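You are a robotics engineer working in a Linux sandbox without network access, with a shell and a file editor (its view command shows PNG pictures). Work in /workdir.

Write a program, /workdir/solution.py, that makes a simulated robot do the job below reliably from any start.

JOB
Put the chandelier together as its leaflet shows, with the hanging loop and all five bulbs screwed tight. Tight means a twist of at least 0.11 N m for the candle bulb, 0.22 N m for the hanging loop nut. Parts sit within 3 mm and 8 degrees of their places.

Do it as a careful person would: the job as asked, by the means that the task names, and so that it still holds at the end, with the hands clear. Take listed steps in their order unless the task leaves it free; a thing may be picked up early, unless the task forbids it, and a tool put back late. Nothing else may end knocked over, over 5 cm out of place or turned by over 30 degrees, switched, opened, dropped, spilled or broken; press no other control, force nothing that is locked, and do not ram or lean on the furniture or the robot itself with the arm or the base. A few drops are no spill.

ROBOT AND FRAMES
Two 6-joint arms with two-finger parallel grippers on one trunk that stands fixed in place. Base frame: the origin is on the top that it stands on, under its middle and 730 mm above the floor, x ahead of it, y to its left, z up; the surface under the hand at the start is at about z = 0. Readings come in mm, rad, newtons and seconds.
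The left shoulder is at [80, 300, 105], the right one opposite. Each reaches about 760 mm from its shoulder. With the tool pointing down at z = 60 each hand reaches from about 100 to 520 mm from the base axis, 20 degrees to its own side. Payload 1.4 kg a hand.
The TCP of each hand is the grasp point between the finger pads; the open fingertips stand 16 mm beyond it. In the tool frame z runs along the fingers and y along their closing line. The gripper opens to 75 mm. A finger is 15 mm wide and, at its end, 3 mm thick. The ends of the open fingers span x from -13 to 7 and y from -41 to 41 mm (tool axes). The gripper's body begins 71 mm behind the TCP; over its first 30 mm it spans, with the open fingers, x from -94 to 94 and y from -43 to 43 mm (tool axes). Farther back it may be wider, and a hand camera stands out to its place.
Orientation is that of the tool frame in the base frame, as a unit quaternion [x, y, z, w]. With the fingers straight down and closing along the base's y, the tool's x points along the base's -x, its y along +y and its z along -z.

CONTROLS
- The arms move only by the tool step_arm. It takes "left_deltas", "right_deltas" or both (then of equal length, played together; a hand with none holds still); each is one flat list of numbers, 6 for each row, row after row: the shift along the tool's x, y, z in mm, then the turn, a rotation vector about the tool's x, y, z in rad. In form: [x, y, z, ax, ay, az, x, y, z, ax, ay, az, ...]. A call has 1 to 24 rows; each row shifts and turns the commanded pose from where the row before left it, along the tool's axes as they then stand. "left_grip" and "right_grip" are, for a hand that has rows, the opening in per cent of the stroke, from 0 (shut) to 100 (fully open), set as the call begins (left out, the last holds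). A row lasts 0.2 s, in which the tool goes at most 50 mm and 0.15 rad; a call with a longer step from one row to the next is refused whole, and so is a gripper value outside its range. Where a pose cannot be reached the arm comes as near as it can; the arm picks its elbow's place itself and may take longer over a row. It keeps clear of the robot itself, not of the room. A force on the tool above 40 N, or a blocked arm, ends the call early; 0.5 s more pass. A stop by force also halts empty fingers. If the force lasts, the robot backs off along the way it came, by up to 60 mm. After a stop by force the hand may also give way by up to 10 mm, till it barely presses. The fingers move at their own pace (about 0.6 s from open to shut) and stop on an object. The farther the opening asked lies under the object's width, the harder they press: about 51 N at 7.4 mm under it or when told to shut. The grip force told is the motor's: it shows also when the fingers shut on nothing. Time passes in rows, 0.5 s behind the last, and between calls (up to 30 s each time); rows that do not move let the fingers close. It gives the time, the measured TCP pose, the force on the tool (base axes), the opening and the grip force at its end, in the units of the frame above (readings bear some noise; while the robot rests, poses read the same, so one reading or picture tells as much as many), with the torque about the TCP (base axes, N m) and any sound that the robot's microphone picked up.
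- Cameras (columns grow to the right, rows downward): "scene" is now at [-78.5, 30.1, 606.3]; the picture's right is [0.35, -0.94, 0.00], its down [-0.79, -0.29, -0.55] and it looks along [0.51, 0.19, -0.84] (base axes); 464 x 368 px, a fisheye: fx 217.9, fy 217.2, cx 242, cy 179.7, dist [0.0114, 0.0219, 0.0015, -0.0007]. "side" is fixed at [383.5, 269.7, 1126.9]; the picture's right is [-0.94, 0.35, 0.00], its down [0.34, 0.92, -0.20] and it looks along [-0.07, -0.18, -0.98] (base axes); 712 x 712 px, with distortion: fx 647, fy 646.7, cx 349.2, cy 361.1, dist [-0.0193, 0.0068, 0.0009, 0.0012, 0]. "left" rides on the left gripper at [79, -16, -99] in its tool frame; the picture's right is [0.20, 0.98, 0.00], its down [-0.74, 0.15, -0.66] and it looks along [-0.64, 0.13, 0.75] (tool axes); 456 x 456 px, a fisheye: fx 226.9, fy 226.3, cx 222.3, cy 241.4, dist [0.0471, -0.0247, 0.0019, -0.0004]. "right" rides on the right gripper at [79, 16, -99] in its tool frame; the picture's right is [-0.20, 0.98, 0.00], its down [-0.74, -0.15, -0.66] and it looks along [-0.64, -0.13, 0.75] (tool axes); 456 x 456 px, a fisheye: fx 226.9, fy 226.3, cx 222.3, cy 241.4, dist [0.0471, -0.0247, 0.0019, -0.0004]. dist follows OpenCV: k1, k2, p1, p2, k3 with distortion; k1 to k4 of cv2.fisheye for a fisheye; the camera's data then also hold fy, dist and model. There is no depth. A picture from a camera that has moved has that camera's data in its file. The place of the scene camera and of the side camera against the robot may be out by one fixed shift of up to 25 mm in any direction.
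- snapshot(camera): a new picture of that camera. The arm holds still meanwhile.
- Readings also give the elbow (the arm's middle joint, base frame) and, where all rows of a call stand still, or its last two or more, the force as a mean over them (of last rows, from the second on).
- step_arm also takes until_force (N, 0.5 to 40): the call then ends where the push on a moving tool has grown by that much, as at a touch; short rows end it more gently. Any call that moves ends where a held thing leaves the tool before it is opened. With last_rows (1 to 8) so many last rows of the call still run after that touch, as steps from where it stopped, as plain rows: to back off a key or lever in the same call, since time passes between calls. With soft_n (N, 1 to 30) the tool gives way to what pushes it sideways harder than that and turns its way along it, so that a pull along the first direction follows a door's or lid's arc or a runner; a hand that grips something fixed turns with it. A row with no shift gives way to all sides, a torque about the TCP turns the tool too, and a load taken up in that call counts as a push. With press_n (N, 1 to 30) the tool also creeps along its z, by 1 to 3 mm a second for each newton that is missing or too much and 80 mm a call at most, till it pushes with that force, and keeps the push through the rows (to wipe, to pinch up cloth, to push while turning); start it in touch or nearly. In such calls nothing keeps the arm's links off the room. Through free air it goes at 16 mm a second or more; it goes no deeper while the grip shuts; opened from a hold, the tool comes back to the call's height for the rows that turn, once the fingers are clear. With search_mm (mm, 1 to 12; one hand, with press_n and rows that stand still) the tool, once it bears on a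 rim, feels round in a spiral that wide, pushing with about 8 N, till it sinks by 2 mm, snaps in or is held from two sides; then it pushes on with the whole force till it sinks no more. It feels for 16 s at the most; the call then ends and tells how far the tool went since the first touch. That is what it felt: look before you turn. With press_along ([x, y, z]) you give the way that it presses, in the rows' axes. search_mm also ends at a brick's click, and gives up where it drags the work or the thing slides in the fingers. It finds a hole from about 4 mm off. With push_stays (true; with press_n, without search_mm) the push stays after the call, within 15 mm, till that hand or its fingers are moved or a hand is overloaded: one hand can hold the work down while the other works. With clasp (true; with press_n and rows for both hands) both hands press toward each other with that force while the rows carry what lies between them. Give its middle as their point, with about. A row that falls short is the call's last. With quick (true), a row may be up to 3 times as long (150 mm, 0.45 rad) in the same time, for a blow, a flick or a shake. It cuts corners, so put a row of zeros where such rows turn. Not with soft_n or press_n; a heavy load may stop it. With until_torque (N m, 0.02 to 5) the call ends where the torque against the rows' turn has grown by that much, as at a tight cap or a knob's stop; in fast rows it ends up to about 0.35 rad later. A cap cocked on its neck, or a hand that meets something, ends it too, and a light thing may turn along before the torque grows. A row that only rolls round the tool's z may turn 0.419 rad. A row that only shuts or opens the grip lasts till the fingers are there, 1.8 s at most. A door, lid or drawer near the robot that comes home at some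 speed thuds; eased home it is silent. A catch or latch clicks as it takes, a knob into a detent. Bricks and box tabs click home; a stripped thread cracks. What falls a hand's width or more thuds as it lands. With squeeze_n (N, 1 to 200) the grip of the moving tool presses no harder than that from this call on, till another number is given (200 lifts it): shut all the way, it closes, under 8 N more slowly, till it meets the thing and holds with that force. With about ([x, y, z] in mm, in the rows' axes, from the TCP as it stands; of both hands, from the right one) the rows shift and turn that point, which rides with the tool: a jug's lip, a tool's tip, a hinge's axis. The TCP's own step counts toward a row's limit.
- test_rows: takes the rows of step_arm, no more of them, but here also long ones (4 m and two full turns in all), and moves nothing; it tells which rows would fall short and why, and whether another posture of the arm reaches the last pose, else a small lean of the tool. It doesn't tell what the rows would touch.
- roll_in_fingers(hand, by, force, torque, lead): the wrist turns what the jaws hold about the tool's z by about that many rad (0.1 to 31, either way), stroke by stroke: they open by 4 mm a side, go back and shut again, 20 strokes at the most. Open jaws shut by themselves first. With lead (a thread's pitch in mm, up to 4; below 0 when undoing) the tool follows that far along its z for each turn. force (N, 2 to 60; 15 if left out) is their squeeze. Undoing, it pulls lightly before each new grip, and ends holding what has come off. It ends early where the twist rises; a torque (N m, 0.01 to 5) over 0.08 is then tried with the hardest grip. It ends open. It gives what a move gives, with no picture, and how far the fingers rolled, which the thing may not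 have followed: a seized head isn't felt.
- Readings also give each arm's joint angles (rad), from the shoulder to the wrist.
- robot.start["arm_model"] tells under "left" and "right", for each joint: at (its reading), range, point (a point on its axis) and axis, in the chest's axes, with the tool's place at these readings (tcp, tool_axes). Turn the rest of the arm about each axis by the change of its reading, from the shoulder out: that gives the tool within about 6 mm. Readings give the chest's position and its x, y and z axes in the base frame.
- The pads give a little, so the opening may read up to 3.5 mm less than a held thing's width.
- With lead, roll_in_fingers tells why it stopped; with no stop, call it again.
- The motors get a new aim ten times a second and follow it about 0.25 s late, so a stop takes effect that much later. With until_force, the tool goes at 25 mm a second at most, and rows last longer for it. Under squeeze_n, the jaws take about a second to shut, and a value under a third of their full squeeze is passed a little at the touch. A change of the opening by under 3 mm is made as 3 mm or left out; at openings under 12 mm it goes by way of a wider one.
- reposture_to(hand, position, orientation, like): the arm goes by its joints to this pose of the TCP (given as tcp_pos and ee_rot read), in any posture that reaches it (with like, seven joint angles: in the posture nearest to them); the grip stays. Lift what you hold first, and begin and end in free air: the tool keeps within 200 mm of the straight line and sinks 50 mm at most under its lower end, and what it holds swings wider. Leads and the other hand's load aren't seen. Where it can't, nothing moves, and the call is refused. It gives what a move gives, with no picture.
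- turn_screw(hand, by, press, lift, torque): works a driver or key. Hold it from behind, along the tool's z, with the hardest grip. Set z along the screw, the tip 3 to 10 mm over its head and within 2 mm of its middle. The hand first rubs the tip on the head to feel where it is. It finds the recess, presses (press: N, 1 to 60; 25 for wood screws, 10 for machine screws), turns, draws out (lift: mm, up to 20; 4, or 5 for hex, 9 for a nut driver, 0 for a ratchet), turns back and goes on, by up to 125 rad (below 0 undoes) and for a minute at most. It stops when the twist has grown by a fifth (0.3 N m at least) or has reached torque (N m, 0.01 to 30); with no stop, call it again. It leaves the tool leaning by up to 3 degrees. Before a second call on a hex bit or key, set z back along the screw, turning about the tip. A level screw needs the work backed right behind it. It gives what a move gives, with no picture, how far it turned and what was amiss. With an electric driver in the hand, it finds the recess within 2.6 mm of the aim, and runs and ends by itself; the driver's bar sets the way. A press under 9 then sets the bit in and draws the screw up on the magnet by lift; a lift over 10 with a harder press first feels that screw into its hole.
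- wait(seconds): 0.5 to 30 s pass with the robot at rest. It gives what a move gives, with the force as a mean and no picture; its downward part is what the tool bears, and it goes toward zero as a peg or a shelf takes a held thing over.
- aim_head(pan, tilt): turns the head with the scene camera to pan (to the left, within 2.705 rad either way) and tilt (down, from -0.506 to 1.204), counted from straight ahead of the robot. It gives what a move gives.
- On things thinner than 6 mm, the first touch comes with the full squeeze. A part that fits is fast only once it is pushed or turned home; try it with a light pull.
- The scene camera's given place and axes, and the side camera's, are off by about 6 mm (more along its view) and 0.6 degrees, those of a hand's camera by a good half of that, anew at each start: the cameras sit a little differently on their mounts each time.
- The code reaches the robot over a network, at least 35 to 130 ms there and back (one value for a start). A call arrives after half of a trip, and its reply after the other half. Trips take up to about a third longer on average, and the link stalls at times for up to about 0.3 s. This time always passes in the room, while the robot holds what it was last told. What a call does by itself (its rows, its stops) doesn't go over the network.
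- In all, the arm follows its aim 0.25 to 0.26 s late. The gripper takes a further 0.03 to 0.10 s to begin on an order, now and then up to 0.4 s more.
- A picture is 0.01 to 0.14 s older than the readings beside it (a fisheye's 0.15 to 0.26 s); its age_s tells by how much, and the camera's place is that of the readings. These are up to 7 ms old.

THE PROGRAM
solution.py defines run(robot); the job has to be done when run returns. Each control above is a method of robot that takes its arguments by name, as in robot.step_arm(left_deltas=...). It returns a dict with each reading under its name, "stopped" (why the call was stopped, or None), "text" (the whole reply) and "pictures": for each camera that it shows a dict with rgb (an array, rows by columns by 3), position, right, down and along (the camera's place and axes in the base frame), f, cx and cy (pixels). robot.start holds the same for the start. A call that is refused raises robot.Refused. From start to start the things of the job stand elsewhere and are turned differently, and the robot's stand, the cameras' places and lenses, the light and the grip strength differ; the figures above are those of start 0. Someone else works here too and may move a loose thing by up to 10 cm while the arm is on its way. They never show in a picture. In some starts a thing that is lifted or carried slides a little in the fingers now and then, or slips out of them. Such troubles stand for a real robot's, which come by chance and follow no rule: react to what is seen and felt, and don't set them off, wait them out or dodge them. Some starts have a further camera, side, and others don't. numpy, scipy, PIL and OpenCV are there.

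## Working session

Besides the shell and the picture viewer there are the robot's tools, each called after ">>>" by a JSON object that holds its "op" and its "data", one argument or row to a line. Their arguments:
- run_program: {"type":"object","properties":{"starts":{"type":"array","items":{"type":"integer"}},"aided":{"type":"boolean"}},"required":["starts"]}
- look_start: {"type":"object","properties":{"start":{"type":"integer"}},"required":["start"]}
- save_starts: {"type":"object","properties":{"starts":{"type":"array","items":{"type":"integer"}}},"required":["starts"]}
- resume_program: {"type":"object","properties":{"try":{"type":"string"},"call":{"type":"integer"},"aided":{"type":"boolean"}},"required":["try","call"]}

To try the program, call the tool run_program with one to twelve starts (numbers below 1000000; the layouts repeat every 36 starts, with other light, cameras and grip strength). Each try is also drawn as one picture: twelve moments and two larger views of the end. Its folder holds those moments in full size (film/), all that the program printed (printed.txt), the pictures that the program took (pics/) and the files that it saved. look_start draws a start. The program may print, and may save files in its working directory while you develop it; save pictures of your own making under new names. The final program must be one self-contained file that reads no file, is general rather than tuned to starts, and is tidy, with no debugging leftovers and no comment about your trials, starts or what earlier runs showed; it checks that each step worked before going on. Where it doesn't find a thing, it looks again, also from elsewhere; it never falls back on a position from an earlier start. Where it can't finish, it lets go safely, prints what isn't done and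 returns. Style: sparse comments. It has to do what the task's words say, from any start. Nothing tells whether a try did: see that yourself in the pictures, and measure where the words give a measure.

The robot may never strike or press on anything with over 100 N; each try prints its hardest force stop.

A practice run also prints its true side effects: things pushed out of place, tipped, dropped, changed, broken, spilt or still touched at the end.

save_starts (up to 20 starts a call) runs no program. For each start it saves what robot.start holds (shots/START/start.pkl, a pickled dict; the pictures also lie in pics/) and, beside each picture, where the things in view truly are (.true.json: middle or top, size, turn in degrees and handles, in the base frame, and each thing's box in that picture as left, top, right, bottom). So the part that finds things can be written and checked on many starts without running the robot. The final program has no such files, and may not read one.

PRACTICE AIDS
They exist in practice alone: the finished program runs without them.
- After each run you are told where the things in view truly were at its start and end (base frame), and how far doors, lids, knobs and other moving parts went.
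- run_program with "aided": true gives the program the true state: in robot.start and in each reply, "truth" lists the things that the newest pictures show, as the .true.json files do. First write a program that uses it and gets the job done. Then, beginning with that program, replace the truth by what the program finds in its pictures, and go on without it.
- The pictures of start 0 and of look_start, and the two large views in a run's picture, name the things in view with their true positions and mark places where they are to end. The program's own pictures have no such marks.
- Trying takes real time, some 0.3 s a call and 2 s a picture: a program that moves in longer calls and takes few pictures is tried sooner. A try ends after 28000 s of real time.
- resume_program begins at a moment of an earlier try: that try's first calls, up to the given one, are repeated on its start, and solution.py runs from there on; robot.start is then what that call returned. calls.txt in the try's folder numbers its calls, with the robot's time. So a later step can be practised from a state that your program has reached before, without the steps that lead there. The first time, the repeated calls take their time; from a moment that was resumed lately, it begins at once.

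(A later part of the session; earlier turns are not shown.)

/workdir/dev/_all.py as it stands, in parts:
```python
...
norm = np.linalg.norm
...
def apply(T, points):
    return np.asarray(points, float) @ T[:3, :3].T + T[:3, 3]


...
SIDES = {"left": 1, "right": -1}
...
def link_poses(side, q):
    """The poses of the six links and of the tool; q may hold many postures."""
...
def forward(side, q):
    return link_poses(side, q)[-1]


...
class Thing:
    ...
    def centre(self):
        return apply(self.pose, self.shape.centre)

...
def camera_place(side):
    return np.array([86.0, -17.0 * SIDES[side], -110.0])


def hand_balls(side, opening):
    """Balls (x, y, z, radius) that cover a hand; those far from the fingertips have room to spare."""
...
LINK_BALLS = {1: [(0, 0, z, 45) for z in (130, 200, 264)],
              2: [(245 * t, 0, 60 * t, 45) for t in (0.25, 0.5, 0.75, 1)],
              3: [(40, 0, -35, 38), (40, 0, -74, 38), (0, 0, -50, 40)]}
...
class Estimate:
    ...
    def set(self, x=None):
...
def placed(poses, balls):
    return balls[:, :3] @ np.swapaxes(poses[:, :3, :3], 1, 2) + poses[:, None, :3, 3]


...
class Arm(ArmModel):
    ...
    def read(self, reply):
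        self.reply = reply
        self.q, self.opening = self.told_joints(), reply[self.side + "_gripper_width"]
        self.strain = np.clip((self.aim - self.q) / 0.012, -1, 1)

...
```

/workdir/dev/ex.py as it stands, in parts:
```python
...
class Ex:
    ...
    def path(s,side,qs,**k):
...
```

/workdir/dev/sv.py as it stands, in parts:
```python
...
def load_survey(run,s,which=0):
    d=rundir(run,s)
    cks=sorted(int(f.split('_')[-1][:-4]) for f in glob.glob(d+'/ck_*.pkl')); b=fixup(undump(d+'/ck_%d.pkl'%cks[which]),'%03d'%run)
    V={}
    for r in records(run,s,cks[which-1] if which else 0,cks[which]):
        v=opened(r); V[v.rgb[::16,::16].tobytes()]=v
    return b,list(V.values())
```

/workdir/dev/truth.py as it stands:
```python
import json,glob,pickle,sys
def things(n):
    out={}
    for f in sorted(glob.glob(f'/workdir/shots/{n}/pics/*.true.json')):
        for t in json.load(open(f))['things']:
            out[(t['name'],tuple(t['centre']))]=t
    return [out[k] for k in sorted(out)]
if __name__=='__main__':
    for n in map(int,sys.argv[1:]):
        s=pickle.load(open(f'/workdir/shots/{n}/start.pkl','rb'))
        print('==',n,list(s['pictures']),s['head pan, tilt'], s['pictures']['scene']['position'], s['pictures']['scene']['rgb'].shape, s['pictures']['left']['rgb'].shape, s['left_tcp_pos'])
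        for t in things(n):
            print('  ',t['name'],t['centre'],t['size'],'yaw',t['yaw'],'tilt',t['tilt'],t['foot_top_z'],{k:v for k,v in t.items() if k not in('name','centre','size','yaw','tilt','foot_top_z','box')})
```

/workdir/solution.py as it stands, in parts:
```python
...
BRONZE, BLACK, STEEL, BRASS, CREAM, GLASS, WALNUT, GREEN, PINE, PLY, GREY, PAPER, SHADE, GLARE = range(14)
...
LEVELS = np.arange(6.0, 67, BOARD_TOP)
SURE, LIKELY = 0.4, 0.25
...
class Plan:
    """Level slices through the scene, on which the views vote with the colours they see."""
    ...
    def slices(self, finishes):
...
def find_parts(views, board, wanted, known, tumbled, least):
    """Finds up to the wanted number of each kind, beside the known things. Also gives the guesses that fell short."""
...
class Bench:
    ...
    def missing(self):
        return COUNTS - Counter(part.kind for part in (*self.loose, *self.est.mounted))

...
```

```bash
cd /workdir && grep -h "would meet" runs/02[1-4]*/log.txt | cut -c1-260; for f in runs/02[1-4]*/log.txt; do grep -q "would meet" $f && echo $f; done; cat dev/sol.py dev/rep.py | head -60
```

```text
[62 167s] TEXT left hand out of reach, approached as far as the arm can: row 8 (row 8: the arm would meet the robot's body; short by 11.0 mm and 0.035 rad)
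[125 332s] TEXT left hand out of reach, approached as far as the arm can: row 9 (row 9: the arm would meet the robot's body; short by 12.0 mm and 0.035 rad)
[202 459s] TEXT left hand out of reach, approached as far as the arm can: row 2 (row 2: the arm would meet the other arm; short by 7.0 mm and 0.035 rad)
[204 461s] TEXT left hand out of reach, approached as far as the arm can: row 2 (row 2: the arm would meet the other arm; short by 11.0 mm and 0.035 rad)
[120 293s] TEXT left hand out of reach, approached as far as the arm can: row 4 (row 4: the arm would meet the robot's body; short by 7.0 mm and 0.0 rad)
runs/024_start38/log.txt
runs/024_start43/log.txt
runs/024_start44/log.txt
import glob,pickle,sys,time
sys.path.insert(0,'/workdir/dev')
_src=''.join(open(f).read() for f in sorted(glob.glob('/workdir/src/*.py')))+'\n'+open('/workdir/dev/hooks.py').read()
open('/workdir/dev/_all.py','w').write(_src)
exec(compile(_src,'/workdir/dev/_all.py','exec'))
from util import montage,bright,rundir,log
np.set_printoptions(precision=2,suppress=True,linewidth=170)
def draw(view,things,centre=None,half=None,size=450,others=(),gamma=.7,flip=True,spacing=3.0,colours=None):
    if centre is None: c=np.array([228.,228]); half=228
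    else:
        c=view.project(np.asarray(centre,float)); half=half/norm(centre-view.eye)*227
    s=size/(2*half); sg=-1 if flip else 1
    M=np.array([[sg*s,0,size/2-sg*s*c[0]],[0,sg*s,size/2-sg*s*c[1]]])
    im=bright(cv2.warpAffine(view.rgb,M,(size,size),flags=cv2.INTER_CUBIC),gamma)
    for k,t in enumerate(things):
        p,n,cr,f=outline_in(view,t,others,spacing)
        for u,x in zip(view.project(p)@M[:,:2].T+M[:,2],cr):
            cv2.circle(im,tuple(np.rint(u*8).astype(int)),8 if size>1.5*2*half else 4,(colours[k] if colours else (0,255,255) if x else (255,0,0)),-1,cv2.LINE_AA,3)
    return im
def records(run,start=None,first=0,last=1e9):
    out=[]
    class U(pickle.Unpickler):
        def persistent_load(s,k): return globals()[k[2:]] if k.startswith('C:') else STATIC[k]
    for name in sorted(glob.glob(rundir(run,start)+'/views*.pkl')):
        with open(name,'rb') as f:
            while True:
                try: r=U(f).load()
                except EOFError: break
                if r['n']>last: return out
                if r['n']>=first: out.append(r)
    return out
def opened(r):
    v=r['view']
    if v.rgb.ndim<3: v.rgb=cv2.imdecode(v.rgb,1)
    return v
from sol import *
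import truth as TR
from data import frame_truth
NAMES={'brass drip cup':'cup','candle sleeve':'sleeve','brass column foot':'foot','wooden column vase':'vase','green column ball':'ball','brass column neck':'neck','candle bulb':'bulb'}
def report(start,parts,tol=6):
    for t in TR.things(start%36):
        k=NAMES.get(t['name'])
        if k is None: continue
        c=[p for p in parts if p.kind==k]
        if not c: print('   MISSING',k); continue
        p=min(c,key=lambda p:norm(p.centre-t['centre'])); e=p.centre-t['centre']; tl=np.degrees(np.arccos(p.axis[2]))
        if norm(e)>tol or min(abs(tl-t['tilt']),abs(180-tl-t['tilt']) if k in('ball','sleeve') else 99)>4: print('   off',k,e.round(1),t['centre'],round(tl),t['tilt'])
    print('  counts',{k:n for k in COUNTS if (n:=sum(p.kind==k for p in parts))!=COUNTS[k]})
def last_ck(run,start):
    d=rundir(run,start); return undump(max(glob.glob(d+'/ck_*.pkl'),key=lambda f:int(f.split('_')[-1][:-4])))
if __name__=='__main__':
    for d in sorted(glob.glob(f'/workdir/runs/{int(sys.argv[1]):03d}_*')):
        s=int(d.split('start')[-1]); b=last_ck(sys.argv[1],s); print(s,b.est.x[72:75],frame_truth(s)); report(s,b.loose)
        print('  ',' '.join('%d:%s%.2f/%.2f'%(r['n'],r['view'].side[0],r['sup']['frame'][0],r['sup']['board'][0]) for r in records(sys.argv[1],s)))
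        for c in SIDES: print('  ',c,(b.arms[c].errors[ZERO]*1000).round(),(b.arms[c].band*1000).round())
```

```bash
cd /workdir && for x in "38 62" "38 125" "43 202" "43 204" "44 120"; do set -- $x; echo "== $x"; awk -v n=$2 '$1==n && $2=="step_arm"{p=1;c=0} p{print; c++; if(c>18)exit}' runs/024_start$1/texts.txt | grep -E "tcp_pos|joint angles|elbow|ee_rot"; done; cat dev/t44.py
```

```text
== 38 62
left_tcp_pos: [150.1, -213.4, 60.0]
left_ee_rot: [0.674, 0.639, -0.291, 0.23]
left_joint angles: [1.33, 0.527, 0.0, 1.552, 0.34, 1.311, -0.194]
left_elbow: [96.1, 152.0, 333.0]
right_tcp_pos: [276.8, -357.0, 274.9]
right_ee_rot: [0.139, 0.929, -0.041, 0.341]
right_joint angles: [-0.26, -0.48, 0.0, 1.667, 1.253, 1.576, 0.037]
right_elbow: [-39.1, -274.1, 338.9]
== 38 125
left_tcp_pos: [151.9, -215.4, 66.9]
left_ee_rot: [0.658, 0.653, -0.287, 0.242]
left_joint angles: [1.337, 0.513, 0.0, 1.553, 0.332, 1.349, -0.154]
left_elbow: [95.0, 154.0, 335.1]
right_tcp_pos: [274.5, -356.7, 274.8]
right_ee_rot: [0.139, 0.927, -0.04, 0.345]
right_joint angles: [-0.264, -0.494, 0.0, 1.676, 1.25, 1.573, 0.035]
right_elbow: [-42.1, -272.9, 337.1]
== 43 202
left_tcp_pos: [169.9, -240.6, 68.6]
left_ee_rot: [0.936, 0.273, -0.108, 0.193]
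left_joint angles: [1.391, 0.848, 0.0, 0.881, 0.997, 1.4, -1.148]
left_elbow: [99.0, 84.9, 280.1]
right_tcp_pos: [274.2, -363.6, 280.5]
right_ee_rot: [0.103, 0.926, -0.071, 0.357]
right_joint angles: [-0.253, -0.51, 0.0, 1.677, 1.23, 1.607, -0.045]
right_elbow: [-45.1, -273.1, 335.1]
== 43 204
left_tcp_pos: [169.6, -240.1, 60.8]
left_ee_rot: [0.937, 0.274, -0.108, 0.186]
left_joint angles: [1.391, 0.862, 0.0, 0.885, 0.995, 1.398, -1.148]
left_elbow: [99.9, 83.1, 277.0]
right_tcp_pos: [274.2, -363.6, 280.5]
right_ee_rot: [0.103, 0.926, -0.071, 0.357]
right_joint angles: [-0.253, -0.51, 0.0, 1.677, 1.23, 1.607, -0.045]
right_elbow: [-45.1, -273.1, 335.1]
== 44 120
left_tcp_pos: [197.0, -268.5, 51.9]
left_ee_rot: [0.371, 0.804, -0.215, 0.411]
left_joint angles: [1.424, 0.684, 0.0, 1.454, 0.103, 1.983, 0.356]
left_elbow: [87.2, 114.9, 309.9]
right_tcp_pos: [143.8, -516.8, 287.8]
right_ee_rot: [0.533, 0.756, -0.214, 0.314]
right_joint angles: [-1.201, -0.499, 0.0, 1.66, 1.199, 1.578, 0.023]
right_elbow: [22.0, -201.1, 336.9]
from rep import *
def theta(hold): return np.degrees(np.arctan2(hold[2,0],-hold[2,2]))
def job(run,start):
    b=fixup(undump(glob.glob(rundir(run,start)+'/ck_5[345].pkl')[0]),'%03d'%run); return b
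def plan_all(b,kinds=None):
    for seat in b.seats():
        line=''; t=time.time(); part=None
        for detours in (True,True,True,False):
            if kinds and seat.kind not in kinds or not any(p.kind==seat.kind for p in b.loose): break
            try:
                for touch in (0,3,6):
                    b.allow_touch(touch); p=Planner(b).choose(seat,detours)
                    if p: break
                    line+=' touch'
                b.allow_touch(0)
                if not p: raise Stuck('')
            except Stuck as e: line+=' FAIL '+str(e); break
            line+=' %s%s %.1f t%.0f'%(p.arm.side[0],'' if p.seat is seat else '>'+p.part.kind+('H' if p.seat.depth else 'U' if p.seat.local[2,2]>.9 else 'L'),p.cost,theta(p.hold))
            if p.seat is seat: part=p.part; break
            p.part.pose=p.seat.pose()
        part=part or next((x for x in b.loose if x.kind==seat.kind),None)
        if part: b.loose.remove(part)
        b.fix(part or Thing(SHAPES[seat.kind],EYE,seat.kind),seat)
        if line: print(seat.kind[:2]+line+' (%.0fs)'%(time.time()-t),end=' | ',flush=True)
    print()
if __name__=='__main__':
    for start in map(int,sys.argv[2:]):
        print('==',start); plan_all(job(int(sys.argv[1]),start))
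```

```bash
cd /workdir && cat > dev/t64.py <<'E'
from sol import *
import re
def tq(side,q):
    q=np.array(q)[[0,1,3,4,5,6]]-np.r_[0,0,1,1,1,0]*np.pi/2
    return q*([-1,1,1,1,1,1] if side=='left' else [1,1,1,1,-1,-1])
def meas(side,q):
    poses=np.array(link_poses(side,q[None]))
    groups=[(poses[6],hand_balls(side,70))]+[(poses[k],np.array(b,float)) for k,b in LINK_BALLS.items()]
    c=np.concatenate([placed(*g) for g in groups],1)[0]; r=np.concatenate([b[:,3] for _,b in groups])
    m=norm(c[:,:2],axis=1)-r; o=norm(c[:,:2]-(60,-300*SIDES[side]),axis=1)-r+np.maximum(c[:,2]-r-150,0)
    return m.min(),c[m.argmin()].round(),o.min(),c[o.argmin()].round()
for q in ([1.33, 0.527, 0.0, 1.552, 0.34, 1.311, -0.194],[1.337, 0.513, 0.0, 1.553, 0.332, 1.349, -0.154],[1.391, 0.848, 0.0, 0.881, 0.997, 1.4, -1.148],[1.424, 0.684, 0.0, 1.454, 0.103, 1.983, 0.356]):
    print(meas('left',tq('left',q)))
rows=[]
for f in sorted(glob.glob('/workdir/runs/02[1-4]*/texts.txt'))+sorted(glob.glob('/workdir/runs/019*/texts.txt')):
    t=open(f).read(); best=[(999,),(999,)]
    for side,q in set(re.findall(r'(left|right)_joint angles: \[(.*?)\]',t)):
        q=tq(side,eval(q))
        if q[0]*SIDES[side]<-1.0:
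            m=meas(side,q); best[0]=min(best[0],(round(m[0]),side,m[1].tolist())); best[1]=min(best[1],(round(m[2]),side,m[3].tolist()))
    if best[0][0]<130 or best[1][0]<130: print(f.split('/')[3],best)
E
python3 dev/t64.py
```

```text
(np.float64(84.83860929715973), array([125.,  34., 300.]), np.float64(75.28849308240946), array([ 108., -226.,  163.]))
(np.float64(83.02577566947667), array([123.,  36., 303.]), np.float64(80.55368402281184), array([ 109., -228.,  170.]))
(np.float64(67.73895655885697), array([110.,  24., 285.]), np.float64(57.5614864047631), array([ 125., -263.,  169.]))
(np.float64(59.83794753783795), array([105.,  -3., 269.]), np.float64(64.4958178455792), array([ 126., -251.,  104.]))
021_start14 [(104, 'left', [131.0, 72.0, 252.0]), (80, 'left', [127.0, -236.0, 110.0])]
021_start15 [(111, 'right', [110.0, -69.0, 254.0]), (419, 'right', [125.0, -102.0, 165.0])]
021_start16 [(78, 'left', [117.0, 40.0, 286.0]), (62, 'left', [137.0, -280.0, 161.0])]
021_start17 [(59, 'right', [103.0, 3.0, 192.0]), (231, 'right', [246.0, 157.0, 194.0])]
021_start18 [(119, 'left', [147.0, 72.0, 308.0]), (150, 'left', [220.0, -248.0, 150.0])]
021_start19 [(97, 'left', [141.0, 14.0, 253.0]), (180, 'left', [179.0, -142.0, 139.0])]
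021_start20 [(90, 'left', [134.0, 17.0, 273.0]), (107, 'left', [179.0, -262.0, 108.0])]
021_start21 [(71, 'right', [70.0, -54.0, 137.0]), (87, 'left', [102.0, -209.0, 156.0])]
021_start22 [(120, 'right', [160.0, -42.0, 285.0]), (167, 'right', [218.0, 204.0, 127.0])]
021_start23 [(55, 'left', [99.0, -7.0, 276.0]), (103, 'left', [121.0, -172.0, 173.0])]
021_start24 [(91, 'right', [65.0, -96.0, 193.0]), (237, 'right', [141.0, 71.0, 192.0])]
021_start25 [(86, 'right', [127.0, -31.0, 393.0]), (251, 'right', [126.0, 49.0, 189.0])]
022_start26 [(57, 'left', [92.0, -13.0, 141.0]), (97, 'right', [170.0, 267.0, 156.0])]
022_start27 [(53, 'right', [97.0, 13.0, 265.0]), (66, 'right', [143.0, 314.0, 136.0])]
022_start28 [(90, 'right', [129.0, -40.0, 315.0]), (83, 'right', [158.0, 277.0, 156.0])]
022_start29 [(54, 'left', [99.0, 8.0, 291.0]), (120, 'left', [121.0, -155.0, 189.0])]
022_start30 [(74, 'right', [90.0, -64.0, 241.0]), (75, 'left', [153.0, -295.0, 162.0])]
022_start31 [(103, 'right', [146.0, -19.0, 245.0]), (132, 'right', [175.0, 211.0, 153.0])]
022_start32 [(54, 'left', [95.0, 26.0, 269.0]), (75, 'left', [125.0, -208.0, 162.0])]
022_start33 [(48, 'left', [93.0, -7.0, 286.0]), (89, 'left', [101.0, -210.0, 167.0])]
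023_start29 [(97, 'left', [126.0, 64.0, 243.0]), (112, 'left', [172.0, -223.0, 71.0])]
023_start31 [(84, 'right', [107.0, 15.0, 78.0]), (168, 'left', [109.0, -126.0, 115.0])]
024_start29 [(126, 'right', [128.0, -65.0, 257.0]), (409, 'right', [123.0, -98.0, 159.0])]
024_start37 [(53, 'left', [91.0, 37.0, 293.0]), (47, 'left', [105.0, -254.0, 143.0])]
024_start38 [(83, 'left', [123.0, 36.0, 303.0]), (73, 'left', [108.0, -228.0, 126.0])]
024_start39 [(105, 'left', [144.0, 43.0, 284.0]), (103, 'left', [144.0, -220.0, 121.0])]
024_start41 [(75, 'left', [120.0, 7.0, 277.0]), (86, 'left', [130.0, -231.0, 145.0])]
024_start42 [(83, 'left', [123.0, 35.0, 289.0]), (119, 'left', [109.0, -177.0, 139.0])]
024_start43 [(67, 'left', [111.0, 16.0, 279.0]), (51, 'left', [122.0, -269.0, 142.0])]
024_start44 [(60, 'left', [105.0, -3.0, 269.0]), (64, 'left', [126.0, -251.0, 104.0])]
024_start45 [(125, 'left', [141.0, -28.0, 126.0]), (228, 'left', [155.0, -79.0, 137.0])]
024_start46 [(90, 'right', [123.0, -57.0, 285.0]), (59, 'left', [124.0, -267.0, 152.0])]
024_start47 [(95, 'left', [110.0, 24.0, 258.0]), (380, 'left', [116.0, 76.0, 154.0])]
```

```bash
cd /workdir && cat > dev/t65.py <<'E'
from sol import *
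import re
exec(open('dev/t64.py').read().split('def meas')[0].split('import re')[1])
def meas(side,q):
    T=forward(side,q); s=np.array([1,SIDES[side],1]); base=np.array([60,-300,0])
    pts={'cam':camera_place(side),'tcp':(0,0,0),'palm':(-44,0,-76),'mot':(-44,0,-150)}
    return {k:(apply(T,p)*s-base).round().astype(int).tolist() for k,p in pts.items()}
for q in ([1.33, 0.527, 0.0, 1.552, 0.34, 1.311, -0.194],[1.337, 0.513, 0.0, 1.553, 0.332, 1.349, -0.154],[1.391, 0.848, 0.0, 0.881, 0.997, 1.4, -1.148],[1.424, 0.684, 0.0, 1.454, 0.103, 1.983, 0.356]):
    print(meas('left',tq('left',q)))
for f in sorted(glob.glob('/workdir/runs/02[1-4]*/texts.txt')):
    t=open(f).read(); best=(999,)
    for side,q in set(re.findall(r'(left|right)_joint angles: \[(.*?)\]',t)):
        q=tq(side,eval(q))
        if q[0]*SIDES[side]<-1.0:
            m=meas(side,q); best=min(best,(round(norm(np.array(m['cam'])-(0,0,105))),side,str(m)))
    if best[0]<135: print(f.split('/')[3],best)
E
python3 dev/t65.py
```

```text
{'cam': [85, 225, 82], 'tcp': [91, 87, 60], 'palm': [97, 106, 145], 'mot': [105, 157, 199]}
{'cam': [80, 223, 87], 'tcp': [92, 85, 67], 'palm': [97, 106, 152], 'mot': [102, 157, 205]}
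{'cam': [182, 159, 137], 'tcp': [110, 59, 69], 'palm': [81, 71, 151], 'mot': [88, 102, 218]}
{'cam': [36, 129, 45], 'tcp': [137, 32, 52], 'palm': [116, 63, 131], 'mot': [79, 111, 173]}
022_start27 (110, 'right', "{'cam': [82, 61, 64], 'tcp': [146, -60, 94], 'palm': [134, -12, 166], 'mot': [113, 52, 197]}")
024_start41 (120, 'left', "{'cam': [89, 80, 118], 'tcp': [228, 55, 129], 'palm': [195, 89, 203], 'mot': [138, 119, 240]}")
024_start44 (134, 'left', "{'cam': [38, 126, 80], 'tcp': [139, 29, 88], 'palm': [118, 61, 167], 'mot': [81, 109, 209]}")
```

View /workdir/start0/pics/000_side.png

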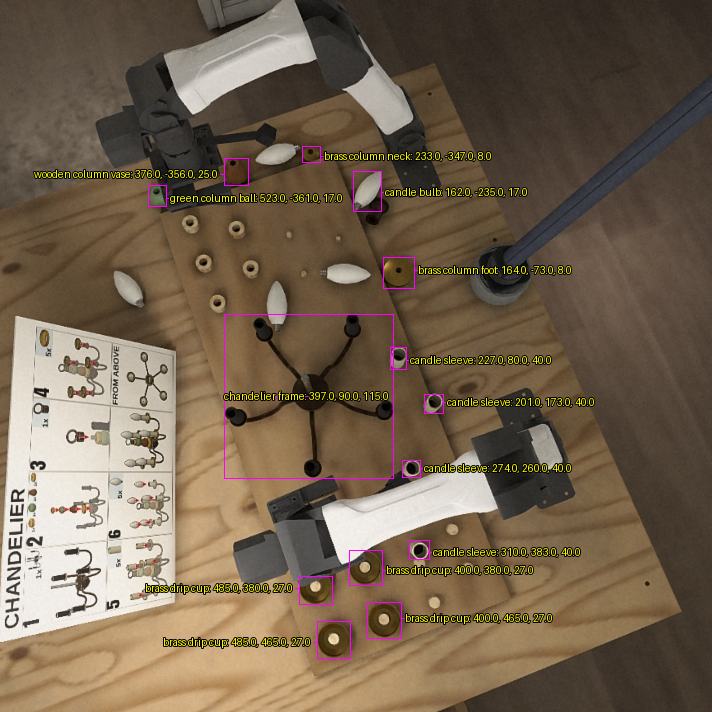

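```bash
cd /workdir && sed -n 60,64p runs/024_start38/calls.txt | cut -c1-300; ls runs/024_start38 | head -30; grep -E "^ +(6[0-2]|12[3-5]) " runs/024_start38/moves.txt | cut -c1-110
```

```text
60 159.2 s step_arm
61 164.7 s step_arm
62 167.0 s step_arm
63 168.1 s step_arm
64 170.1 s step_arm
calls.txt
ck_232.pkl
ck_275.pkl
ck_322.pkl
ck_363.pkl
ck_496.pkl
ck_54.pkl
film
film.png
log.txt
moves.txt
pics
printed.txt
solution.py
texts.txt
views000.pkl
views001.pkl
views002.pkl
views003.pkl
  60 r v40 F| q -0.26 -0.48  0.09 -0.32 -0.00  0.00 | go  -820   121  -816   137  -536 -1228 | miss    -3    1
  62 l v42 F| q -1.33  0.55 -0.03 -1.26 -0.29 -0.27 | go -2510  1056  -134  -932  -343  -313 | miss    -1    -
 123 r v40 F| q -0.26 -0.48  0.09 -0.32 -0.00  0.00 | go  -810   120  -820   137  -540 -1238 | miss    -8    -
 125 l v42 F| q -1.33  0.54 -0.02 -1.27 -0.26 -0.23 | go -2523  1055  -133  -953  -316  -275 | miss    -3   -1
```

```bash
cd /workdir && dev/lg 24 38 363 600 150 | grep -v -E "guess|enter|retry" | head -50; cat dev/pick.py; cat dev/show.py
```

```text
[363 795s] seated [ 0.19 0.19 -0.33 -0. -0. 0. ] [True, True]
[363 795s] checkpoint SEAT 4 loop cpu 251
[368 805s] inspect loop 0.39 [ 1.13 0.53 -0.35 0.01 0.02 0.01] 106.67
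[368 805s] PICK loop right 15.85 relay 3 [ 462.05 -108.84 22.83] -105.00
[371 837s] take 14 [-0.51 0.54 0.38 -0.02 -0.01 -0.01]
[373 840s] take 0 [-0.07 -0.02 -0.33 0.02 0. -0. ]
[375 842s] grasp error [ 0.54 0.79 -3.5 -0.01 -0.01 -0. ]
[377 843s] grasp error [ 0.4 0.64 -3.42 -0.01 -0.01 0. ]
[379 845s] grasp error [ 0.28 0.6 -3.52 -0.02 -0.01 0. ]
[381 847s] grasp error [ 0.32 0.52 -3.45 -0.02 -0.01 0. ]
[383 850s] width 33.00 37.20
[384 852s] STOPPED step_arm stopped in row 6 (right hand): the held thing left the tool; the commanded pose is now the measured one
[384 852s] TROUBLE stopped in row 6 (right hand): the held thing left the tool; the commanded pose is now the measured one
[391 867s] find on 0.02 [ 4.7 -4.08 5.09 -0.09 -0.12 0.06]
[440 972s] inspect loop 0.43 [-0. 0.38 -0.3 0.01 0. -0.01] 103.61
[440 972s] TROUBLE no way to grip it and put it on
[447 1008s] find on 0.02 [ 3.41 -1.02 7.94 -0.03 -0.12 0.14]
[495 1103s] inspect loop 0.47 [-0.1 -0.12 0.73 -0.01 -0.01 0.01] 103.80
[495 1103s] TROUBLE no way to grip it and put it on
[495 1103s] FAILED 4 loop
[496 1124s] checkpoint END cpu 354
from rep import *
# pick.py half size run:start:n[:x,y,z] ...   crops with all known things drawn
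half=float(sys.argv[1]); size=int(sys.argv[2]); ims=[]; lab=[]
for a in sys.argv[3:]:
    w=a.split(':'); run,start,n=map(int,w[:3]); r=records(run,start,0,n)[-1]
    v=opened(r); p=r['part']; th=[r['frame']]+[p]*bool(p); o=th+r['mounted']+r['loose']
    c=np.array(w[3].split(','),float) if len(w)>3 else p.centre if p else None
    ims.append(draw(v,[t for t in o if t.kind!='frame'],c,half,size=size,others=o,spacing=5)); lab.append('%d %d %s p%.2f'%(start,r['n'],v.side[0],r['sup']['part'][0]))
montage(ims,min(1600//size,len(ims)),'a',labels=lab)
from rep import *
# show.py run start first last [half]
run,start,a,b=map(int,sys.argv[1:5]); half=float(sys.argv[5]) if len(sys.argv)>5 else 70
R=[r for r in records(run,start) if a<=r['n']<=b]; ims=[]; lab=[]
for r in R:
    v=opened(r); p=r['part']; th=[r['frame']]+[p]*bool(p); o=th+r['mounted']+r['loose']
    ims.append(draw(v,th,p.centre if p and half else None,half,size=320,others=o,spacing=4)); lab.append('%d %s f%.2f p%.2f'%(r['n'],v.side[0],r['sup']['frame'][0],r['sup']['part'][0]))
montage(ims,min(5,len(ims)),'a',labels=lab)
```

```bash
cd /workdir && python3 dev/pick.py 110 400 24:38:366:462,-109,22 24:38:368:462,-109,22 24:38:493:462,-109,22 24:38:495:462,-109,22
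```

```text
(no output)
```

View /workdir/view/a.png

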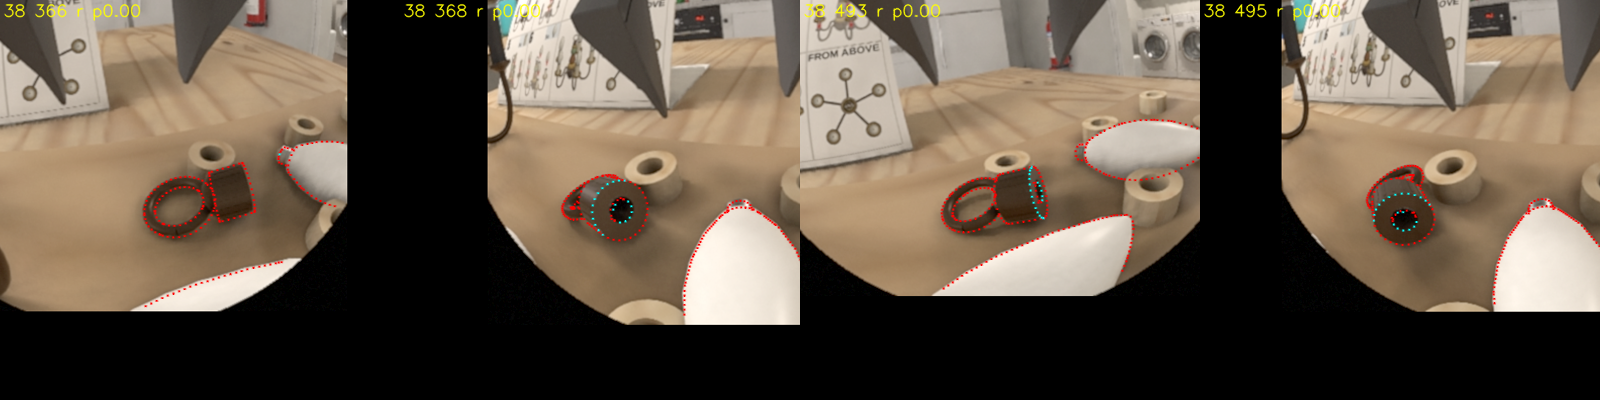

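```bash
cd /workdir && cat > dev/picks.py <<'E'
import glob,re,sys
n=0
for f in sorted(sum((glob.glob('/workdir/runs/%03d_*/log.txt'%int(r)) for r in sys.argv[1:]),[])):
    L=open(f).read().splitlines()
    for i,l in enumerate(L):
        if ' PICK ' in l:
            w=l.split(); n+=1
            nxt=next((x for x in L[i+1:] if 'TROUBLE' in x or ' PICK ' in x or 'checkpoint' in x),'')
            bad='TROUBLE' in nxt
            if float(w[5])>8 or w[7]!='0' or bad: print(f.split('/')[3][1:],re.sub(r'\.\d+','',re.sub(' +',' ',l.replace('PICK',''))),'->',nxt[nxt.index('TROUBLE')+8:][:40] if bad else 'ok')
print(n)
E
python3 dev/picks.py 21 22 24
```

```text
21_start16 [220 333s] loop right 8 relay 0 [ 430 -125 22] -60 -> ok
21_start16 [239 368s] loop right 1 direct 0 [ 243 -239 23] 67 -> the arm was stopped
21_start17 [240 336s] loop right 4 direct 0 [ 153 -153 8] 67 -> the loop has come off
21_start18 [145 216s] ball left 0 direct 0 [ 268 -218 30] 30 -> the ball isn't where it was
21_start19 [144 234s] ball right 0 direct 0 [ 383 -317 29] 45 -> the arm was stopped
21_start19 [286 446s] loop right 9 direct 0 [ 409 -224 22] 105 -> ok
21_start20 [142 225s] ball left 0 direct 0 [ 248 -269 28 ] 37 -> no free way
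22_start26 [237 397s] loop right 11 relay 0 [ 470 -376 22 ] -90 -> stopped in row 1 (right hand): the held 
22_start26 [1245 1864s] bulb right 3 relay 0 [ 527 -570 17 ] -37 -> the bulb has rolled away
22_start28 [472 744s] cup left 0 direct 0 [464 380 27. ] 37 -> stopped in row 8 (left hand): the held t
22_start28 [657 1003s] cup left 0 direct 0 [376 463 26] 15 -> stopped in row 8 (left hand): the held t
22_start28 [1469 2321s] bulb right 3 relay 0 [ 521 -279 27] -30 -> the bulb has slipped
22_start29 [58 118s] foot right 2 direct 0 [ 566 -412 13] 60 -> the foot has slipped
22_start29 [495 603s] bulb right 1 direct 0 [ 258 -162 29 ] 60 -> the bulb isn't where it was
22_start29 [695 972s] bulb left 2 direct 0 [144 -82 18] 82 -> the arm fell short
22_start30 [99 181s] vase right 1 direct 0 [ 425 -378 37] 45 -> stopped in row 8 (right hand): the held 
22_start30 [682 1132s] cup left 0 direct 0 [394 282 26] 15 -> stopped in row 7 (left hand): the held t
22_start30 [1296 2030s] bulb left 0 direct 0 [ 405 -261 67] 52 -> the bulb has come off
22_start31 [104 203s] foot left 4 direct 0 [ 439 -188 20] 45 -> the foot isn't where it was
22_start31 [167 332s] foot left 5 direct 0 [ 439 -188 20] 45 -> the foot isn't where it was
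22_start31 [225 453s] foot left 4 direct 0 [ 439 -188 20] 45 -> the foot isn't where it was
22_start32 [59 122s] foot right 10 relay 0 [ 167 -298 7] -15 -> ok
22_start32 [486 784s] cup left 0 direct 0 [475 375 27. ] 45 -> the grip missed
22_start32 [1034 1426s] bulb left 2 direct 0 [ 415 -254 61] 60 -> it is held the wrong way
22_start32 [1114 1550s] bulb left 2 direct 0 [ 415 -256 60. ] 60 -> it is held the wrong way
22_start32 [1485 2171s] bulb right 3 relay 0 [ 392 -168 29] 120 -> no free way
24_start29 [58 132s] foot right 2 direct 0 [ 566 -412 13] 52 -> stopped in row 7 (right hand): the held 
24_start37 [270 566s] loop right 10 relay 0 [ 362. -216 22] -90 -> ok
24_start38 [59 140s] foot left 4 direct 0 [ 149 -230 8] 45 -> the arm fell short
24_start38 [122 298s] foot left 4 direct 0 [ 149 -230 8] 45 -> the arm fell short
24_start38 [368 805s] loop right 15 relay 3 [ 462 -108 22] -105 -> stopped in row 6 (right hand): the held 
24_start42 [143 303s] ball right 0 direct 0 [ 401 -538 18 ] 90 -> out of reach
24_start43 [197 430s] neck left 1 direct 0 [ 177 -232 14] 37 -> the arm fell short
24_start44 [50 118s] foot left 3 direct 0 [ 201 -266 20] 52 -> the grip missed
24_start44 [113 262s] foot left 3 direct 0 [ 200 -267 19] 52 -> the arm fell short
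24_start47 [106 229s] foot right 4 direct 0 [ 337 -329 19] 52 -> stopped in row 7 (right hand): the held 
318
```

```bash
cd /workdir && dev/lg 24 47 240 300 150 | head -50
```

```text
[242 526s] lower 11.44 [-0.23 0.57 1.61 -2.35 0.38 0. ] [True, True] [320.07 6.91 0.7 ]
[246 531s] seated [ 0.37 0.37 -0.39 -0. 0. 0. ] [True, True]
[246 531s] checkpoint SEAT 2 ball cpu 182
[251 542s] inspect ball 0.89 [ 18.97 -19.36 -0.52 0.04 -0.03 1.89] 89.03
[251 542s] PICK ball right 0.06 direct 0 [ 471.67 -452.34 18.94] 90.00
[253 558s] take 14 [ 0.25 0.69 1.65 0.02 0. -0.01]
[255 560s] take 0 [ 0.09 -0.16 -0.39 0.01 0. -0. ]
[257 562s] grasp error [-2.35 0.18 -1.32 -0. 0.01 0.01]
[259 563s] grasp error [ 1.62 1.45 2.02 -0.01 0. -0. ]
[260 566s] width 34.80 38.40
[262 568s] in hand [-1.53 -0.17 4.33 -0. 0.01 -0.01]
[262 568s] put on 0.00 release 0.00
[265 578s] watch 170.00
[267 578s] refind [np.float64(0.5070214173537635), np.float64(0.16159037780055327)] 0.23 0.29 [-2.57 1.23 2.91 -0.06 -0.58 0.27]
[267 578s] enter [ -0.34 -9.88 -16.49] [-580.72 144.1 ] [320.08 6.79 0.69]
[268 586s] put on 0.19 release 10.60
[271 595s] watch 170.00
[273 595s] refind [np.float64(0.591172323973573), np.float64(0.31965021885731204)] 0.35 0.41 [-0.8 -1.11 -2.36 0.09 0.6 -0.32]
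[273 595s] enter [ 1.62 11.2 -21.58] [606.25 -47.86] [320.11 6.8 0.69]
[274 604s] put on 0.00 release 0.00
[275 607s] watch 171.23
[277 607s] refind [np.float64(0.7034241672422467), np.float64(0.22696194554954327)] 0.36 0.37 [-0.05 -0.25 -0.26 0. -0.02 0.01]
[277 607s] enter [ 1.07 0.89 -21.62] [-13.68 -3.29] [320.12 6.78 0.69]
[280 615s] refind [np.float64(0.7074919478322876), np.float64(0.22046956330378265)] 0.34 0.36 [ 0.16 -0.19 -0.41 -0. -0.01 0.01]
[280 615s] enter [ 0.24 1.39 -8.83] [-5.08 14.78] [320.13 6.8 0.69]
[283 623s] refind [np.float64(0.6600968832294946), np.float64(0.2775631712925033)] 0.38 0.39 [-0.14 -0.28 -0.05 -0. -0.01 0.01]
[283 623s] enter [ 1.14 -0.9 -4.62] [-14.13 -5.02] [320.13 6.81 0.69]
[286 631s] refind [np.float64(0.7501310096639573), np.float64(0.2802420910340603)] 0.41 0.41 [ 0.03 -0.31 -0.18 0. -0.01 0.01]
[286 631s] enter [-0.04 -0. -1.36] [-1.2 -5.92] [320.13 6.81 0.69]
[289 639s] refind [np.float64(0.6580164204775589), np.float64(0.2303861412589945)] 0.36 0.39 [ 0.04 -0.03 0.01 -0. -0.03 0.03]
[289 639s] enter [ 0.13 -0.09 3.18] [-18.82 11.28] [320.08 6.94 0.69]
[292 648s] lower 20.00 [ 0.65 -0.2 -1.96 15.68 -1.06 0. ] [True, False] [320.2 6.97 0.69]
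[295 652s] lower 0.00 [ 0.38 -0.42 -1.25 3.54 -1.88 0. ] [True, False] [320.29 6.89 0.69]
[299 656s] seated [ 0.31 -0.43 -0.45 0.01 -0. 0. ] [True, True]
[299 656s] checkpoint SEAT 3 neck cpu 250
```

```bash
cd /workdir && python3 dev/show.py 24 47 262 278 45
```

```text
(no output)
```

View /workdir/view/a.png

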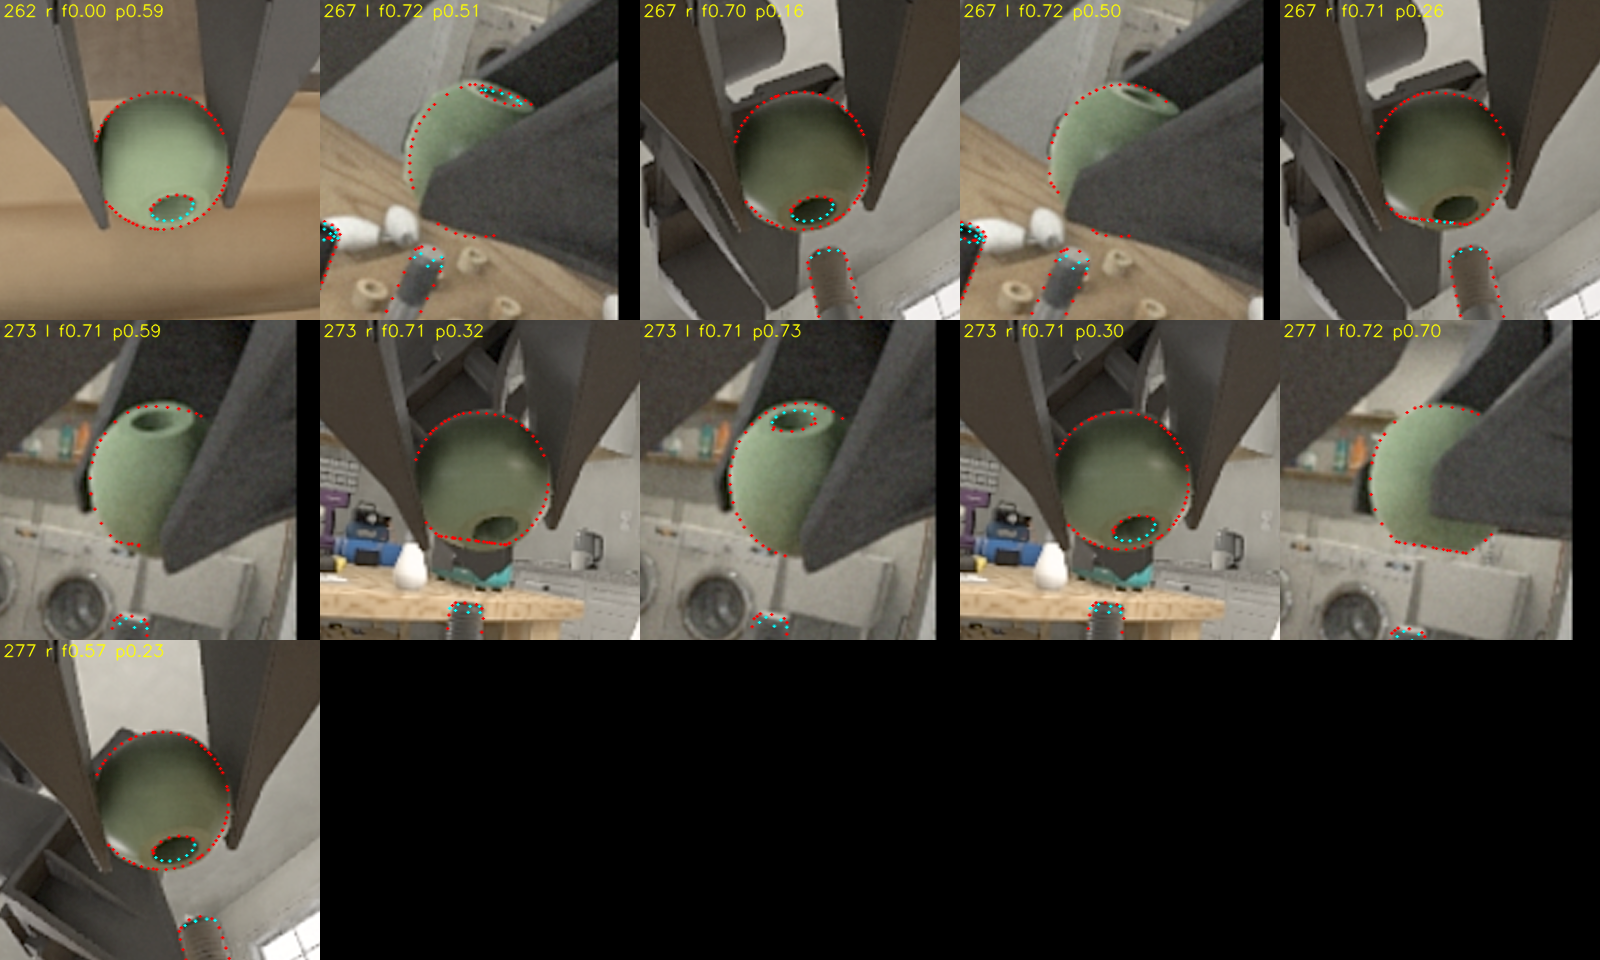

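```bash
cd /workdir && dev/lg 24 47 0 105 150 | grep -v -E "guess (cup|bulb|foot|neck|loop|vase|ball)" | head -40; cat dev/t56.py | head -30; cat dev/sv.py
```

```text
[52 94s] guess sleeve 0.43 0.56 [155.52 174.95 12.15]
[52 94s] guess sleeve 0.39 0.66 [148.69 305.75 11.77]
[52 94s] guess sleeve 0.39 0.58 [192.91 256.56 40.54]
[52 94s] guess sleeve 0.34 0.53 [275.31 196.93 40.71]
[52 94s] guess sleeve 0.24 0.36 [422.66 220.76 39.98]
[52 94s] guess sleeve 0.11 0.07 [209.18 569.63 32.83]
[102 214s] found {'sleeve': 4}
[102 214s] checkpoint SEAT 0 foot cpu 56
from sv import *
run,s=map(int,sys.argv[1:3]); kind=sys.argv[3]; P=np.array(list(map(float,sys.argv[4:7])))
b,views=load_survey(run,s)
known=[b.frame,*b.furniture]+[p for p in b.loose if norm(p.centre-P)>30]
plan=Plan(views,LEVELS,known)
allowed = cv2.blur(plan.slices([PLY, PINE])[0], (25, 25)) > 0.25
for spot in candidates(plan,b.board,kind,allowed,8,False):
    c=apply(spot[0][1],SHAPES[kind].centre); near=nearest_views(views,c,known,4)
    sc,part=best_fit(kind,[T for v,T in spot],near,known)
    print([round(v,2) for v,T in spot],c,spot[0][1][2,2].round(2),'%.2f'%sc,part.centre,part.axis)
near=nearest_views(views,P,known,8)
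montage([draw(v,[],P,90,size=300) for v in near],4,'a',labels=['%s %.0f'%(v.side,norm(v.eye-P)) for v in near])
from rep import *
def load_survey(run,s,which=0):
    d=rundir(run,s)
    cks=sorted(int(f.split('_')[-1][:-4]) for f in glob.glob(d+'/ck_*.pkl')); b=fixup(undump(d+'/ck_%d.pkl'%cks[which]),'%03d'%run)
    V={}
    for r in records(run,s,cks[which-1] if which else 0,cks[which]):
        v=opened(r); V[v.rgb[::16,::16].tobytes()]=v
    return b,list(V.values())
```

```bash
cd /workdir && python3 dev/t56.py 24 47 sleeve 423 221 40; python3 - <<'E'
import sys; sys.path.insert(0,'/workdir/dev')
from sv import *
b,views=load_survey(24,47)
for p in b.loose:
    if p.centre[1]>100: print(p.kind,p.centre)
E
dev/lg 24 47 0 105 150 | grep -E "guess (bulb)" | head
```

```text
[0.41, 0.17] [192. 258.  40.] 1.0 0.52 [192.67 256.96  41.33] [0. 0. 1.]
[0.38, 0.25] [156.   174.    12.14] -0.0 0.58 [155.8 175.3  12.5] [ 1.   -0.07 -0.01]
[0.37, 0.13] [273. 198.  40.] 1.0 0.55 [274.9  197.49  41.37] [-0.01  0.    1.  ]
[0.36, 0.24] [150.   306.    12.14] -0.0 0.64 [148.78 305.71  12.58] [ 0.99 -0.15  0.01]
[0.3, 0.14] [420. 222.  40.] 1.0 0.48 [422.1  220.96  40.62] [0. 0. 1.]
[0.11, 0.08] [ 603.   -267.     12.14] -0.0 0.04 [ 588.95 -259.39   24.37] [-0.05 -0.15  0.99]
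[0.09, 0.07] [195.   609.    12.14] -0.0 0.07 [194.38 602.06  27.49] [-0.15 -0.03  0.99]
[0.09, 0.08] [468. 375.  40.] 1.0 0.06 [469.52 379.04  26.85] [0.93 0.35 0.14]
cup [394.97 287.75  27.08]
cup [393.38 373.21  27.2 ]
cup [481.59 203.97  27.22]
cup [480.14 289.21  27.28]
cup [478.47 374.51  27.48]
sleeve [155.99 175.35  12.22]
sleeve [148.8  305.89  12.31]
sleeve [192.73 256.92  41.25]
sleeve [275.22 197.45  40.81]
[52 94s] guess bulb 0.65 0.80 [ 166.69 -332.19 16.27]
[52 94s] guess bulb 0.62 0.78 [ 332.45 -485.84 16.65]
[52 94s] guess bulb 0.57 0.65 [ 578.41 -350.61 16.54]
[52 94s] guess bulb 0.56 0.64 [ 582.64 -266.73 16.81]
[52 94s] guess bulb 0.52 0.78 [ 205.84 -194.62 29.34]
```

View /workdir/view/a.png

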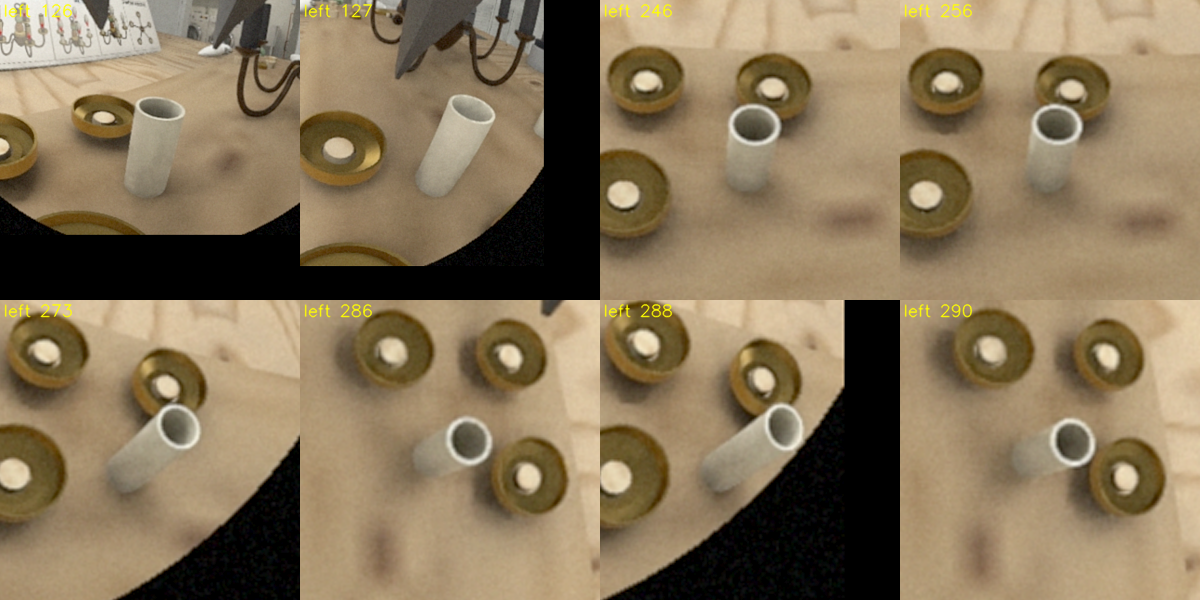

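```bash
cd /workdir && dev/lg 24 47 53 105 150 | head; python3 - <<'E'
import sys; sys.path.insert(0,'/workdir/dev')
from sv import *
import sol
sol.note=print
b,views=load_survey(24,47)
known=[b.frame,*b.furniture]
print(b.missing())
print(find_parts(views,b.board,b.missing(),known+b.loose,False,SURE))
plan=Plan(views,LEVELS,known+b.loose)
a=cv2.blur(plan.slices([PLY, PINE])[0], (25, 25)); print(a[int(452/3),int(941/3)])
E
grep -n "def find_loose" -A22 runs/024_start47/solution.py | diff - <(grep -n "def find_loose" -A22 solution.py)
```

```text
[102 214s] found {'sleeve': 4}
[102 214s] checkpoint SEAT 0 foot cpu 56
Counter({'sleeve': 1})
([], [])
0.8000938
```

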